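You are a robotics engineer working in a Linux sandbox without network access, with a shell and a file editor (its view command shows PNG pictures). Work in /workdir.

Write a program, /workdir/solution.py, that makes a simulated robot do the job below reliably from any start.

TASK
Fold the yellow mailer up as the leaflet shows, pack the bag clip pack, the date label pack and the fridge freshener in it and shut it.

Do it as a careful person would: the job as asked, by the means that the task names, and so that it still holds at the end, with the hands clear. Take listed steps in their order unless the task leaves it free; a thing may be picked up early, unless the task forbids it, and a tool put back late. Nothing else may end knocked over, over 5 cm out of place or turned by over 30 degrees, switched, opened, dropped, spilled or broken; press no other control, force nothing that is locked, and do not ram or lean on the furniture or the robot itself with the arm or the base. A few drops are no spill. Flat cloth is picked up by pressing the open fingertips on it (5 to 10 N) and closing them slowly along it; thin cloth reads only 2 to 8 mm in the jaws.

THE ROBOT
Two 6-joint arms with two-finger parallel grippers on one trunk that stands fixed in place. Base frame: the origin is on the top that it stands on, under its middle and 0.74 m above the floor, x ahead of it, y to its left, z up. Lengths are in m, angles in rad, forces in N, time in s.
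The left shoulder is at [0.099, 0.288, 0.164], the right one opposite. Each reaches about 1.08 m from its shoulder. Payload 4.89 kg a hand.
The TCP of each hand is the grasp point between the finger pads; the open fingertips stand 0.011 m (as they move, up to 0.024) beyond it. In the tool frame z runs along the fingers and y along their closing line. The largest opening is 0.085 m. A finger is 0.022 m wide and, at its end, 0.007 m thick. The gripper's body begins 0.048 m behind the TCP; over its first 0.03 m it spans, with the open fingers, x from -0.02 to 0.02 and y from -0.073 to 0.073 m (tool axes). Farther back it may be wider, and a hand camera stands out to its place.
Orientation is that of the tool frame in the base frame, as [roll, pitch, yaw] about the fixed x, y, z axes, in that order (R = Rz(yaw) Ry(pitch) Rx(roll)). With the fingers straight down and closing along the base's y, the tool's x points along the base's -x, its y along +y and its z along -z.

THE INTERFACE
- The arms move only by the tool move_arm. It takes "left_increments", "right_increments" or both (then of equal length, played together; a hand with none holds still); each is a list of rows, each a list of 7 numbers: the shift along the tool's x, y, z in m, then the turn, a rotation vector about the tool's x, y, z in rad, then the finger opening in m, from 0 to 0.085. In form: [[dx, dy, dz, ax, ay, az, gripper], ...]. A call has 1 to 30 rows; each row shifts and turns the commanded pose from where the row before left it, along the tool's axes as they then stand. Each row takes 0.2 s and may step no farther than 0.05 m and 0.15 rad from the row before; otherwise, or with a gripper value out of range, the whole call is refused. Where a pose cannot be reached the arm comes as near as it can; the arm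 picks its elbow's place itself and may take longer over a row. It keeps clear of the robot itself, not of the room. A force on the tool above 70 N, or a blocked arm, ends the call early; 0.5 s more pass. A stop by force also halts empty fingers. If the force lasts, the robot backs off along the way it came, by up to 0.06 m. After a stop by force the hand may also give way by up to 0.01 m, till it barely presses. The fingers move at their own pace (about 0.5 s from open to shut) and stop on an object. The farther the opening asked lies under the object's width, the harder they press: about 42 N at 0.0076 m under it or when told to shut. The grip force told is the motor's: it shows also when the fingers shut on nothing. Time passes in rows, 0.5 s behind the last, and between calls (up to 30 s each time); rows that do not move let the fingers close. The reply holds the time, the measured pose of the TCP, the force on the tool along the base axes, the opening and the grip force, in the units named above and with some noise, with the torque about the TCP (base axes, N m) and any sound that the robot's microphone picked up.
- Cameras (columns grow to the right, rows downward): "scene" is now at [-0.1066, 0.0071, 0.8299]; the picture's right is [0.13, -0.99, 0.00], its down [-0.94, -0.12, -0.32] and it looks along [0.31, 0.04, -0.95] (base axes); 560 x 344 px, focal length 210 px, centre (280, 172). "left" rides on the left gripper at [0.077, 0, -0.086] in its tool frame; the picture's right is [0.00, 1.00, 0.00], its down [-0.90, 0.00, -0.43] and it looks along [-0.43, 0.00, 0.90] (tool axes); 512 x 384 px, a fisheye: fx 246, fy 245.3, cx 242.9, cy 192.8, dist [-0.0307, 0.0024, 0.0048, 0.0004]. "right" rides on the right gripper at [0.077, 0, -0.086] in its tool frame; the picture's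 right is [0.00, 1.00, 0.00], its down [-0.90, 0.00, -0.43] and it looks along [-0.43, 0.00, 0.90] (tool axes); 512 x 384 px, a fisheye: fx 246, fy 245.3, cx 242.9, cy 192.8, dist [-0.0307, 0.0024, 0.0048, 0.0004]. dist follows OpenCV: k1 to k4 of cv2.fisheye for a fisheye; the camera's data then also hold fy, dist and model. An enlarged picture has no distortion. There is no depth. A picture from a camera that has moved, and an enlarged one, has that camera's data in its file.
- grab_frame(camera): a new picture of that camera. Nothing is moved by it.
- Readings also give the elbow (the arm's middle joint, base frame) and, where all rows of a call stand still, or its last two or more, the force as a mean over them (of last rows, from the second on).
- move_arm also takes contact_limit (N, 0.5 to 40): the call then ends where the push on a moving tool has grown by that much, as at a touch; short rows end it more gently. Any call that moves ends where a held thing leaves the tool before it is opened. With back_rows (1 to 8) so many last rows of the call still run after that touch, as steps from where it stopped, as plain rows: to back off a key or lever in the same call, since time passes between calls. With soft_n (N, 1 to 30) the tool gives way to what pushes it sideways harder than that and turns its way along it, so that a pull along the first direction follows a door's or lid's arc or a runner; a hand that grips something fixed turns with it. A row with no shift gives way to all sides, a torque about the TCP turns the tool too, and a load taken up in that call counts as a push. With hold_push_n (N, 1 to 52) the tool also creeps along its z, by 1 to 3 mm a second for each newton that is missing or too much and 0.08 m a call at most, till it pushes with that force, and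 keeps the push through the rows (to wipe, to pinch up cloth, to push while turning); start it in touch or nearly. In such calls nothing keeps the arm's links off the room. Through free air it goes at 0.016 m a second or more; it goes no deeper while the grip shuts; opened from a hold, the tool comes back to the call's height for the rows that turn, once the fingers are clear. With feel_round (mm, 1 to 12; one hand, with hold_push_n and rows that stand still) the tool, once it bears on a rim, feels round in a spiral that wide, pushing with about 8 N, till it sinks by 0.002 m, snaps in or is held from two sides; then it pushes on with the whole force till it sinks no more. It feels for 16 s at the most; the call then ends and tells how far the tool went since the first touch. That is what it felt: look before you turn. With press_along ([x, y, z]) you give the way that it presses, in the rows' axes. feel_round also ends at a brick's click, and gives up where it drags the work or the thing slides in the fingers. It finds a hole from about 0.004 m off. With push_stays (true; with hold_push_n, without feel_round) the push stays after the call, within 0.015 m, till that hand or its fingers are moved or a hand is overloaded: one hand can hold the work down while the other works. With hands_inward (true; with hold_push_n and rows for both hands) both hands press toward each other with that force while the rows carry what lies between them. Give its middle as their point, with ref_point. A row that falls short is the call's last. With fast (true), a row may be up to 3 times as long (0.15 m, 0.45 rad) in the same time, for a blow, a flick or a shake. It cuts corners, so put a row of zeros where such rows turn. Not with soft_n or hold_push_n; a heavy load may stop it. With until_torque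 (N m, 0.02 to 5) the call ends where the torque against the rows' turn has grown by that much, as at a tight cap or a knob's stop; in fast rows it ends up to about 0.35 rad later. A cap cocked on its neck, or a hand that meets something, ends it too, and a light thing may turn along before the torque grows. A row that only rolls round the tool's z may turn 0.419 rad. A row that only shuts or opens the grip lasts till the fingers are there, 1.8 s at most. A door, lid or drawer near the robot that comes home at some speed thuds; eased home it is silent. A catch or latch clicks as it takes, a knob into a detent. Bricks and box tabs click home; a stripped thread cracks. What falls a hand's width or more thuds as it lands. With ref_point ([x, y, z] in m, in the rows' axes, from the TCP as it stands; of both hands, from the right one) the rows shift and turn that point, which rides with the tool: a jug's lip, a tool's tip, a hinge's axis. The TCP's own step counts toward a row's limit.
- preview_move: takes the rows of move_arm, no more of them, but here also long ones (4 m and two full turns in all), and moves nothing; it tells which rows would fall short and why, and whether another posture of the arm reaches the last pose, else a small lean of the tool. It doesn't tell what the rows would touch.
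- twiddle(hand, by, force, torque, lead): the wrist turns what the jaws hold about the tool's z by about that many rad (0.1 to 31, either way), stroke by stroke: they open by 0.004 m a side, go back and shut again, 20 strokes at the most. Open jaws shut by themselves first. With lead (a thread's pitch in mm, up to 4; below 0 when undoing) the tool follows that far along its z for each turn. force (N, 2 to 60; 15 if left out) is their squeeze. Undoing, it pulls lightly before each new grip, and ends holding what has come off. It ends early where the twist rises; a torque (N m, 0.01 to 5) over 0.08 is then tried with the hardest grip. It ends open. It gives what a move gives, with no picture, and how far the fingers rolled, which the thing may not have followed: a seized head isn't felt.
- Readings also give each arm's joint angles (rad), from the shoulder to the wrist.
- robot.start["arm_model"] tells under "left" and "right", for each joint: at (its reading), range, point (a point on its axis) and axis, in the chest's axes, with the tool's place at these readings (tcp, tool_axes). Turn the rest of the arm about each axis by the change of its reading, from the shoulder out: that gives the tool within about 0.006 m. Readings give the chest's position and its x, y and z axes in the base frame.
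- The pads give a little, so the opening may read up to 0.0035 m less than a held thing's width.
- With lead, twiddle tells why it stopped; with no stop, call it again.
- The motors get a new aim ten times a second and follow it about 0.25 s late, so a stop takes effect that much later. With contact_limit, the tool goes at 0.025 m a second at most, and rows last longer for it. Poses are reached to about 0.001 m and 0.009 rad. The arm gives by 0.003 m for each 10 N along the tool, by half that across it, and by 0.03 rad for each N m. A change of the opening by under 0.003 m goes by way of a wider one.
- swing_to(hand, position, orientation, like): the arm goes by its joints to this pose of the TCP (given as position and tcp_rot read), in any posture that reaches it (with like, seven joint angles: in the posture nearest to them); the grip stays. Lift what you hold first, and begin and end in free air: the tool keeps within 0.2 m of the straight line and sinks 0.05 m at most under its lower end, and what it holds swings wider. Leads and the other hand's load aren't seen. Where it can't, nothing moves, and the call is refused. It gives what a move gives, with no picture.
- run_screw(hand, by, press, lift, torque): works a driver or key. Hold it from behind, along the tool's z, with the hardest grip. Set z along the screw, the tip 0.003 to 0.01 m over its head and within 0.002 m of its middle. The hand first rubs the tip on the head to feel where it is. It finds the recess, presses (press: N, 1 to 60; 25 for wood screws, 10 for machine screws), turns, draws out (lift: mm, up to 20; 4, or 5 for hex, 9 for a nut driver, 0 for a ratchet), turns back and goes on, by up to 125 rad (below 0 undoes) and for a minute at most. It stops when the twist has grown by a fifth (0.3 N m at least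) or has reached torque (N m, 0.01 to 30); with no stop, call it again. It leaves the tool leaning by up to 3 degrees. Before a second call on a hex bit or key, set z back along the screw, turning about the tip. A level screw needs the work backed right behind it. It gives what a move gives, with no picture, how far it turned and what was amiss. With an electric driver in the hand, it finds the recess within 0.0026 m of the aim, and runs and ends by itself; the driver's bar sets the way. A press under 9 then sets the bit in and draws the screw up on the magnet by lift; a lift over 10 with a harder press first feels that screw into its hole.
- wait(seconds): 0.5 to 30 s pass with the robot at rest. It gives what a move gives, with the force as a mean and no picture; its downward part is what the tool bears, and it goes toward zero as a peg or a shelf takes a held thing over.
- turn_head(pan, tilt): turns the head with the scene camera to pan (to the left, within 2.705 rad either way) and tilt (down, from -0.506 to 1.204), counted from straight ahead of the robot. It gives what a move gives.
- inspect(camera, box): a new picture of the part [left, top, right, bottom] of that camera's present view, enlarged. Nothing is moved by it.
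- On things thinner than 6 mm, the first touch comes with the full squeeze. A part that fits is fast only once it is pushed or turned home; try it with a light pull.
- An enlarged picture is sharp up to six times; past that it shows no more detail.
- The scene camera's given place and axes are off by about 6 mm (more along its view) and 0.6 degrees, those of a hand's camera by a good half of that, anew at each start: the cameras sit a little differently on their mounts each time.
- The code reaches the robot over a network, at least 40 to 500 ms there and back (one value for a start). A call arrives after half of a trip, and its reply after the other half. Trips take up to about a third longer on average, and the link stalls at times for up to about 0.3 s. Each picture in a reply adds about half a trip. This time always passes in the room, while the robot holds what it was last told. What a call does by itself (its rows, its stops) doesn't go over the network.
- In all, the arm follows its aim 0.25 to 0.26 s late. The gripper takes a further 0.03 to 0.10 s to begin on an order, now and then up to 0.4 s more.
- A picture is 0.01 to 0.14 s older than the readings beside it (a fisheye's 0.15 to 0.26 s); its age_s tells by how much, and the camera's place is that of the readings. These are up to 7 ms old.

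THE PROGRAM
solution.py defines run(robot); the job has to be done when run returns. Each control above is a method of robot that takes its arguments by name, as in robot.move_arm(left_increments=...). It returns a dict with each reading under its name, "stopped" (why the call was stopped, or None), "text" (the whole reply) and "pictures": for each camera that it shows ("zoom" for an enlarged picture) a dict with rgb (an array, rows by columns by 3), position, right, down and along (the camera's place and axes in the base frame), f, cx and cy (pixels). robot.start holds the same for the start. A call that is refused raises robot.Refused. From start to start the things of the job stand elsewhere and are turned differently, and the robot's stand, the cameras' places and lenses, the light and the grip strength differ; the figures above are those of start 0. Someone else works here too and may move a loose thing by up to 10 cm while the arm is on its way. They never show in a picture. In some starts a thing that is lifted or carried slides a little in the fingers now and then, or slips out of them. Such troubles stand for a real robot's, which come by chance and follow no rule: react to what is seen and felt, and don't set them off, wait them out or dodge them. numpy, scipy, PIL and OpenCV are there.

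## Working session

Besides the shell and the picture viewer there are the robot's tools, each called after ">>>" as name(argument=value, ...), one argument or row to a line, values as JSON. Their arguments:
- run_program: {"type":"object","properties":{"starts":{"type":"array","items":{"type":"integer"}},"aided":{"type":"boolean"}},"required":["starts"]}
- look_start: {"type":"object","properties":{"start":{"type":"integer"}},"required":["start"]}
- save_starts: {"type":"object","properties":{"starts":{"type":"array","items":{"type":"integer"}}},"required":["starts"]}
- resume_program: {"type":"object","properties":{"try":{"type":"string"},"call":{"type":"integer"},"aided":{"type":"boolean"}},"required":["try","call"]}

Start 0 reads:
clock: 0.0
left_position: [0.6558, 0.4566, 0.3163]
left_tcp_rot: [3.141, 0.0, -3.142]
left_wrist_force: [-0.6, -0.3, 0.3]
left_moment: [0.0, 0.0, 0.0]
left_gripper_width: 0.0854
left_grip_force: 0.1
left_joint angles: [-0.288, 0.213, 0.0, 1.41, 1.625, 1.571, -0.288]
left_elbow: [0.1452, 0.4391, 0.5803]
right_position: [0.5532, -0.0934, 0.2617]
right_tcp_rot: [3.14, 0.0, 3.141]
right_wrist_force: [0.0, 0.6, -0.4]
right_moment: [0.01, 0.02, 0.0]
right_gripper_width: 0.0853
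right_grip_force: 0.0
right_joint angles: [0.356, 0.216, 0.0, 1.548, 1.765, 1.571, 0.358]
right_elbow: [0.1432, -0.3859, 0.5774]
chest position: [-0.0001, -0.0, 0.164]
chest axes: [[1.0, -0.0002, 0.0], [0.0002, 1.0, 0.0], [0.0, 0.0, 1.0]]
head pan, tilt: [0.131, 1.25]
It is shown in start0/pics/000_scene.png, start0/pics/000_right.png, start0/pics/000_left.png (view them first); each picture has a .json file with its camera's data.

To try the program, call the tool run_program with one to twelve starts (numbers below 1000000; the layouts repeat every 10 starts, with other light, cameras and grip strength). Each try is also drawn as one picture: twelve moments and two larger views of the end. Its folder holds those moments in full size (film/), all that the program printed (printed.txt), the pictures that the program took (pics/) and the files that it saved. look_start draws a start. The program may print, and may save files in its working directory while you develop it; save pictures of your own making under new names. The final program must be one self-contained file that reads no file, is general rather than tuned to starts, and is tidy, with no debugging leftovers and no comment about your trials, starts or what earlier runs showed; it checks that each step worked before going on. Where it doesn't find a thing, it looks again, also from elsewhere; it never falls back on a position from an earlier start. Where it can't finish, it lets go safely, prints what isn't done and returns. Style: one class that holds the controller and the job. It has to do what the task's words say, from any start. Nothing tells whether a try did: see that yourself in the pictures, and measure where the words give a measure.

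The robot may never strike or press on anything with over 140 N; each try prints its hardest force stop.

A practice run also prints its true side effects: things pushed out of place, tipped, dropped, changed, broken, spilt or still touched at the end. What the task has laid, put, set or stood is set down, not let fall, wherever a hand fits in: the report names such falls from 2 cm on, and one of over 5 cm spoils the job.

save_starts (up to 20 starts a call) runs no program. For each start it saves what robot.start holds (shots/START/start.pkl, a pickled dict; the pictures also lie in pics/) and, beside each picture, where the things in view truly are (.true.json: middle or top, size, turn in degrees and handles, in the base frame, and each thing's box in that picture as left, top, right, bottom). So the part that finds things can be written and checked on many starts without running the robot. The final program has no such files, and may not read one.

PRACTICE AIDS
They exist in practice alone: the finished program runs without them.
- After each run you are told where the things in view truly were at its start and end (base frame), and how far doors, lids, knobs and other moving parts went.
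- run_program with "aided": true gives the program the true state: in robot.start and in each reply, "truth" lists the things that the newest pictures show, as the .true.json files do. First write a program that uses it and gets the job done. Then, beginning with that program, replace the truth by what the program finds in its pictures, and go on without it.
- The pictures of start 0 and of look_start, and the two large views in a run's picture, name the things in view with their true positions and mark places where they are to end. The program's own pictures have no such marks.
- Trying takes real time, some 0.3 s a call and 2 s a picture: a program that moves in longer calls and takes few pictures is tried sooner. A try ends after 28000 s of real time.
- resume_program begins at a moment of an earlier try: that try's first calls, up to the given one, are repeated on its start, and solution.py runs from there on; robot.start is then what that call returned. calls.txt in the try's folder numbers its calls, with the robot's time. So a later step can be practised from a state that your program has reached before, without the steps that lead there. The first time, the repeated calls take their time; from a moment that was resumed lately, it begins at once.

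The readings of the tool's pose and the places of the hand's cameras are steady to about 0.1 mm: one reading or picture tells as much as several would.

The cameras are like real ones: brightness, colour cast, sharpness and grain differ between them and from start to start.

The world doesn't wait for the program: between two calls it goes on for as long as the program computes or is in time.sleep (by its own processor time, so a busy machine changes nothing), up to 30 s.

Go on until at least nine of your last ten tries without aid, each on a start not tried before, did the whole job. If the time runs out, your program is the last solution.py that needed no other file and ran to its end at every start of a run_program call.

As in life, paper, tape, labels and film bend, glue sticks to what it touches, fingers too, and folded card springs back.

```bash
cd /workdir; ls -laR . | head -50; cat start0/pics/*.json; nproc; free -g; python3 -V; pip list 2>/dev/null
```

```text
.:
total 16
drwxr-xr-x  4 agent agent 4096 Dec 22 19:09 .
drwxr-xr-x 22 root  root  4096 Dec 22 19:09 ..
drwxr-xr-x  2 agent agent 4096 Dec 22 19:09 pics
drwxr-xr-x  3 agent agent 4096 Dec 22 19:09 start0

./pics:
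total 8
drwxr-xr-x 2 agent agent 4096 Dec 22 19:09 .
drwxr-xr-x 4 agent agent 4096 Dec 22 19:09 ..

./start0:
total 12
drwxr-xr-x 3 agent agent 4096 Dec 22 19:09 .
drwxr-xr-x 4 agent agent 4096 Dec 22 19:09 ..
drwxr-xr-x 2 agent agent 4096 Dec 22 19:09 pics

./start0/pics:
total 768
drwxr-xr-x 2 agent agent   4096 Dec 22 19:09 .
drwxr-xr-x 3 agent agent   4096 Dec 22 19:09 ..
-rw-r--r-- 1 agent agent    273 Jan  1  1970 000_left.json
-rw-r--r-- 1 agent agent 243936 Jan  1  1970 000_left.png
-rw-r--r-- 1 agent agent    273 Jan  1  1970 000_right.json
-rw-r--r-- 1 agent agent 232910 Jan  1  1970 000_right.png
-rw-r--r-- 1 agent agent    196 Jan  1  1970 000_scene.json
-rw-r--r-- 1 agent agent 283182 Jan  1  1970 000_scene.png
{"position": [0.5791, 0.4562, 0.4029], "right": [0.0007, 1.0, -0.0007], "down": [0.9026, -0.0003, 0.4305], "along": [0.4305, -0.0009, -0.9026], "f": 246.0, "cx": 242.9, "cy": 192.8, "fy": 245.3, "dist": [-0.0307, 0.0024, 0.0048, 0.0004], "model": "fisheye", "age_s": 0.217}{"position": [0.4764, -0.0931, 0.3477], "right": [0.0009, 1.0, 0.0002], "down": [0.9024, -0.0009, 0.4309], "along": [0.4309, -0.0003, -0.9024], "f": 246.0, "cx": 242.9, "cy": 192.8, "fy": 245.3, "dist": [-0.0307, 0.0024, 0.0048, 0.0004], "model": "fisheye", "age_s": 0.236}{"position": [-0.1066, 0.0071, 0.8299], "right": [0.1307, -0.9914, 0.0], "down": [-0.941, -0.124, -0.315], "along": [0.3123, 0.0412, -0.9491], "f": 210.5, "cx": 280.0, "cy": 172.0, "age_s": 0.025}2
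               total        used        free      shared  buff/cache   available
Mem:               3           0           3           0           0           3
Swap:              0           0           0
Python 3.13.15
```

View /workdir/start0/pics/000_scene.png

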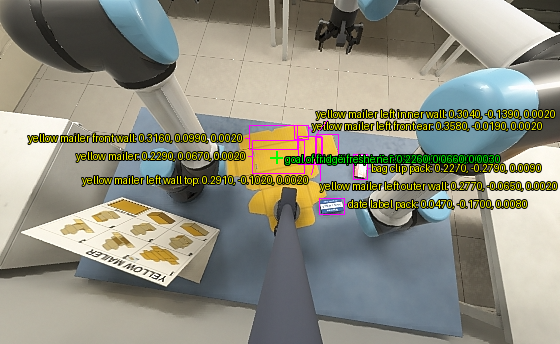

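View /workdir/start0/pics/000_right.png

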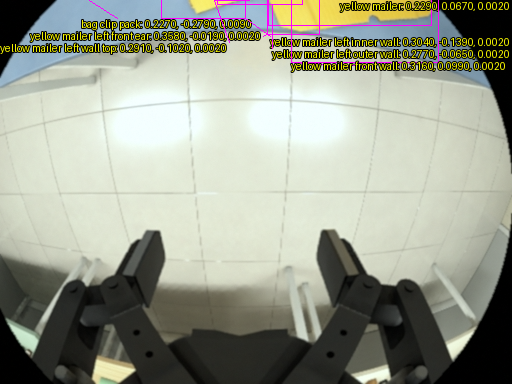

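View /workdir/start0/pics/000_left.png

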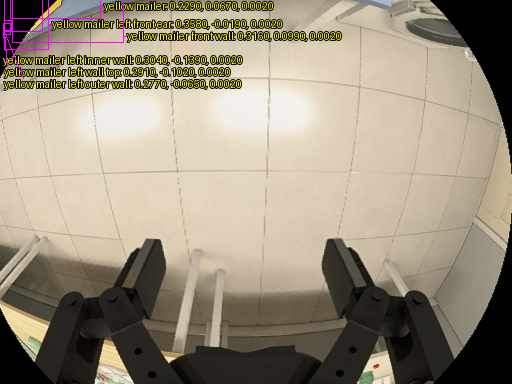

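>>> save_starts(
  starts=[0,1,2,3,4,5,6,7,8,9],
)

```text
shots/0: start.pkl, pics/000_scene.true.json, pics/000_right.true.json, pics/000_left.true.json
shots/1: start.pkl, pics/000_scene.true.json, pics/000_right.true.json, pics/000_left.true.json
shots/2: start.pkl, pics/000_scene.true.json, pics/000_right.true.json, pics/000_left.true.json
shots/3: start.pkl, pics/000_scene.true.json, pics/000_right.true.json, pics/000_left.true.json
shots/4: start.pkl, pics/000_scene.true.json, pics/000_right.true.json, pics/000_left.true.json
shots/5: start.pkl, pics/000_scene.true.json, pics/000_right.true.json, pics/000_left.true.json
shots/6: start.pkl, pics/000_scene.true.json, pics/000_right.true.json, pics/000_left.true.json
shots/7: start.pkl, pics/000_scene.true.json, pics/000_right.true.json, pics/000_left.true.json
shots/8: start.pkl, pics/000_scene.true.json, pics/000_right.true.json, pics/000_left.true.json
shots/9: start.pkl, pics/000_scene.true.json, pics/000_right.true.json, pics/000_left.true.json
```

>>> look_start(
  start=1,
)

```text
clock: 0.0
left_position: [0.6558, 0.4492, 0.2762]
left_tcp_rot: [3.141, 0.0, -3.141]
left_wrist_force: [-0.2, -0.4, -0.3]
left_moment: [-0.01, 0.0, 0.0]
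left_gripper_width: 0.0852
left_grip_force: 0.1
left_joint angles: [-0.276, 0.222, 0.0, 1.503, 1.724, 1.571, -0.276]
left_elbow: [0.152, 0.4413, 0.5802]
right_position: [0.5583, -0.0553, 0.2584]
right_tcp_rot: [3.141, 0.0, 3.142]
right_wrist_force: [-0.1, 0.4, -0.1]
right_moment: [0.01, 0.0, 0.0]
right_gripper_width: 0.0852
right_grip_force: 0.0
right_joint angles: [0.414, 0.279, 0.0, 1.477, 1.756, 1.571, 0.414]
right_elbow: [0.1641, -0.3668, 0.5737]
chest position: [0.0, -0.0001, 0.1641]
chest axes: [[1.0, -0.0002, 0.0], [0.0002, 1.0, 0.0], [0.0, 0.0, 1.0]]
head pan, tilt: [0.206, 1.051]
pictures: runs/002_start1/pics/000_scene.png, runs/002_start1/pics/000_right.png, runs/002_start1/pics/000_left.png
```

```bash
cd /workdir; cat shots/0/pics/000_scene.true.json; echo; cat shots/1/pics/000_scene.true.json; echo; python3 -c "
import pickle
s=pickle.load(open('shots/0/start.pkl','rb'))
for k,v in s.items():
    if k=='pictures':
        for c,p in v.items(): print(c,{a:(b if a!='rgb' else b.shape) for a,b in p.items()})
    else: print(k,v)
"
```

```text
{"time_s": 0.0, "things": [{"name": "yellow mailer", "centre": [0.229, 0.067, 0.002], "size": [0.206, 0.113, 0.003], "yaw": 110.0, "tilt": 0, "foot_top_z": [0.0, 0.003], "box": [252, 140, 304, 173]}, {"name": "bag clip pack", "centre": [0.227, -0.279, 0.009], "size": [0.1, 0.045, 0.018], "yaw": 176.0, "tilt": 0, "foot_top_z": [0.0, 0.018], "box": [353, 154, 367, 179]}, {"name": "yellow mailer inside", "top": [0.226, 0.066, 0.003], "size": [0.162, 0.086], "yaw": 110.0}, {"name": "date label pack", "centre": [0.047, -0.17, 0.008], "size": [0.085, 0.05, 0.016], "yaw": 105.0, "tilt": 0, "foot_top_z": [0.0, 0.016], "box": [319, 198, 344, 214]}, {"name": "yellow mailer left front ear", "centre": [0.358, -0.019, 0.002], "handles":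 [[0.361, -0.039, 0.002]], "moves": "turns", "axis": [-0.94, -0.34, 0.0], "pivot": [0.351, 0.005, 0.002], "now": -0.0, "shut_open": [90.0, 0.0], "box": [294, 125, 308, 139]}, {"name": "yellow mailer left inner wall", "centre": [0.304, -0.139, 0.002], "handles": [[0.314, -0.166, 0.002]], "moves": "turns", "axis": [-0.94, -0.34, 0.0], "pivot": [0.292, -0.105, 0.002], "now": 0.0, "shut_open": [90.0, 0.0], "box": [316, 134, 338, 159]}, {"name": "yellow mailer left wall top", "centre": [0.291, -0.102, 0.002], "moves": "turns", "axis": [-0.94, -0.34, 0.0], "pivot": [0.289, -0.099, 0.002], "now": 0.0, "shut_open": [90.0, 0.0], "box": [315, 137, 322, 159]}, {"name": "yellow mailer left outer wall", "centre": [0.277, -0.065, 0.002], "moves": "turns", "axis": [-0.94, -0.34, 0.0], "pivot": [0.264, -0.03, 0.002], "now": -0.0, "shut_open": [90.0, 0.0], "box": [298, 136, 321, 164]}, {"name": "yellow mailer front wall", "centre": [0.316, 0.099, 0.002], "moves": "turns", "axis": [0.34, -0.94, 0.0], "pivot": [0.282, 0.086, 0.002], "now": -0.0, "shut_open": [90.0, 0.0], "box": [249, 125, 297, 149]}]}
{"time_s": 0.0, "things": [{"name": "yellow mailer", "centre": [0.169, 0.082, 0.002], "size": [0.206, 0.113, 0.003], "yaw": 64.0, "tilt": 0, "foot_top_z": [0.0, 0.003], "box": [247, 192, 304, 240]}, {"name": "bag clip pack", "centre": [0.133, -0.245, 0.009], "size": [0.1, 0.045, 0.018], "yaw": 42.0, "tilt": 0, "foot_top_z": [0.0, 0.018], "box": [344, 226, 372, 257]}, {"name": "yellow mailer inside", "top": [0.165, 0.084, 0.003], "size": [0.162, 0.086], "yaw": 64.0}, {"name": "date label pack", "centre": [0.261, -0.181, 0.008], "size": [0.085, 0.05, 0.016], "yaw": 174.0, "tilt": 0, "foot_top_z": [0.0, 0.016], "box": [334, 195, 350, 218]}, {"name": "fridge freshener", "centre": [0.259, 0.446, 0.009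], "size": [0.075, 0.045, 0.017], "yaw": -126.0, "tilt": 0, "foot_top_z": [0.0, 0.017]}, {"name": "yellow mailer front wall", "centre": [0.253, 0.042, 0.002], "moves": "turns", "axis": [-0.43, -0.9, 0.0], "pivot": [0.22, 0.057, 0.002], "now": -0.0, "shut_open": [90.0, 0.0], "box": [265, 181, 314, 220]}, {"name": "yellow mailer right front ear", "centre": [0.306, 0.155, 0.002], "handles": [[0.311, 0.174, 0.002]], "moves": "turns", "axis": [0.9, -0.43, 0.0], "pivot": [0.297, 0.131, 0.002], "now": -0.0, "shut_open": [90.0, 0.0], "box": [257, 177, 275, 192]}, {"name": "yellow mailer left front ear", "centre": [0.198, -0.071, 0.002], "handles": [[0.186, -0.086, 0.002]], "moves": "turns", "axis": [-0.9, 0.43, 0.0], "pivot": [0.21, -0.049, 0.002], "now": -0.0, "shut_open": [90.0, 0.0], "box": [304, 207, 322, 227]}]}
stopped None
text clock: 0.0
left_position: [0.6558, 0.4566, 0.3163]
left_tcp_rot: [3.141, 0.0, -3.142]
left_wrist_force: [-0.6, -0.3, 0.3]
left_moment: [0.0, 0.0, 0.0]
left_gripper_width: 0.0854
left_grip_force: 0.1
left_joint angles: [-0.288, 0.213, 0.0, 1.41, 1.625, 1.571, -0.288]
left_elbow: [0.1452, 0.4391, 0.5803]
right_position: [0.5532, -0.0934, 0.2617]
right_tcp_rot: [3.14, 0.0, 3.141]
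right_wrist_force: [0.0, 0.6, -0.4]
right_moment: [0.01, 0.02, 0.0]
right_gripper_width: 0.0853
right_grip_force: 0.0
right_joint angles: [0.356, 0.216, 0.0, 1.548, 1.765, 1.571, 0.358]
right_elbow: [0.1432, -0.3859, 0.5774]
chest position: [-0.0001, -0.0, 0.164]
chest axes: [[1.0, -0.0002, 0.0], [0.0002, 1.0, 0.0], [0.0, 0.0, 1.0]]
head pan, tilt: [0.131, 1.25]
clock 0.0
left_position [0.6558, 0.4566, 0.3163]
left_tcp_rot [3.141, 0.0, -3.142]
left_wrist_force [-0.6, -0.3, 0.3]
left_moment [0.0, 0.0, 0.0]
left_gripper_width 0.0854
left_grip_force 0.1
left_joint angles [-0.288, 0.213, 0.0, 1.41, 1.625, 1.571, -0.288]
left_elbow [0.1452, 0.4391, 0.5803]
right_position [0.5532, -0.0934, 0.2617]
right_tcp_rot [3.14, 0.0, 3.141]
right_wrist_force [0.0, 0.6, -0.4]
right_moment [0.01, 0.02, 0.0]
right_gripper_width 0.0853
right_grip_force 0.0
right_joint angles [0.356, 0.216, 0.0, 1.548, 1.765, 1.571, 0.358]
right_elbow [0.1432, -0.3859, 0.5774]
chest position [-0.0001, -0.0, 0.164]
chest axes [[1.0, -0.0002, 0.0], [0.0002, 1.0, 0.0], [0.0, 0.0, 1.0]]
head pan, tilt [0.131, 1.25]
scene {'position': array([-0.1066,  0.0071,  0.8299]), 'right': array([ 0.1307, -0.9914,  0.    ]), 'down': array([-0.941, -0.124, -0.315]), 'along': array([ 0.3123,  0.0412, -0.9491]), 'f': 210.5, 'cx': 280.0, 'cy': 172.0, 'age_s': 0.025, 'rgb': (344, 560, 3)}
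right {'position': array([ 0.4764, -0.0931,  0.3477]), 'right': array([9.e-04, 1.e+00, 2.e-04]), 'down': array([ 9.024e-01, -9.000e-04,  4.309e-01]), 'along': array([ 4.309e-01, -3.000e-04, -9.024e-01]), 'f': 246.0, 'cx': 242.9, 'cy': 192.8, 'fy': 245.3, 'dist': array([-0.0307,  0.0024,  0.0048,  0.0004]), 'model': 'fisheye', 'age_s': 0.236, 'rgb': (384, 512, 3)}
left {'position': array([0.5791, 0.4562, 0.4029]), 'right': array([ 7.e-04,  1.e+00, -7.e-04]), 'down': array([ 9.026e-01, -3.000e-04,  4.305e-01]), 'along': array([ 4.305e-01, -9.000e-04, -9.026e-01]), 'f': 246.0, 'cx': 242.9, 'cy': 192.8, 'fy': 245.3, 'dist': array([-0.0307,  0.0024,  0.0048,  0.0004]), 'model': 'fisheye', 'age_s': 0.217, 'rgb': (384, 512, 3)}
arm_model {'left': {'at': [-0.2878, 0.21345, 0.0, 1.41075, 1.6242, 1.5708, -0.28798], 'range': [[-2.96706, 2.96706], [-1.65806, 1.95477], [0.0, 0.0], [0.03491, 2.86234], [-1.15192, 4.76475], [-2.96706, 2.96706], [-3.05433, 3.05433]], 'point': [[0.06, 0.42, 0.0], [0.0992, 0.2877, 0.0], [0.0992, 0.2877, 0.0], [0.1483, 0.4388, 0.4154], [0.5236, 0.55, 0.3945], [0.5597, 0.4282, 0.3945], [0.6556, 0.4566, 0.2945]], 'axis': [[0.0, 0.0, -1.0], [-0.2839, 0.9589, 0.0], [0.0, 0.0, 0.0], [-0.2839, 0.9589, 0.0], [0.2839, -0.9589, 0.0], [0.9589, 0.2839, 0.0001], [-0.0001, 0.0, 1.0]], 'slides': [False, False, False, False, False, False, False], 'tcp': [0.6556, 0.4566, 0.1525], 'tool_axes': [[-1.0, 0.0002, -0.0001], [0.0002, 1.0, 0.0], [0.0001, 0.0, -1.0]]}, 'right': {'at': [0.35657, 0.21694, 0.0, 1.54741, 1.76523, 1.5701, 0.35709], 'range': [[-2.96706, 2.96706], [-1.65806, 1.95477], [0.0, 0.0], [0.03491, 2.86234], [-1.15192, 4.76475], [-2.96706, 2.96706], [-3.05433, 3.05433]], 'point': [[0.06, -0.42, 0.0], [0.0118, -0.2907, 0.0], [0.0118, -0.2907, 0.0], [0.1433, -0.3815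, 0.4151], [0.5037, -0.2472, 0.3397], [0.4594, -0.1282, 0.3396], [0.5532, -0.0932, 0.2397]], 'axis': [[0.0, 0.0, 1.0], [-0.3491, 0.9371, 0.0], [0.0, 0.0, 0.0], [-0.3491, 0.9371, 0.0], [0.3491, -0.9371, 0.0], [-0.9371, -0.3491, -0.0008], [0.0005, 0.0009, -1.0]], 'slides': [False, False, False, False, False, False, False], 'tcp': [0.5532, -0.0931, 0.0977], 'tool_axes': [[-1.0, 0.0005, -0.0005], [0.0005, 1.0, 0.0009], [0.0005, 0.0009, -1.0]]}}
```

```bash
cd /workdir; python3 -c "
from PIL import Image
ims=[Image.open(f'shots/{i}/pics/000_scene.png') for i in range(10)]
W,H=ims[0].size
o=Image.new('RGB',(W*3,H*4))
for i,im in enumerate(ims): o.paste(im,((i%3)*W,(i//3)*H))
o.save('pics/all.png')
ims[0].resize((W*3,H*3),Image.LANCZOS).save('pics/s0.png')
"
```

```text
(no output)
```

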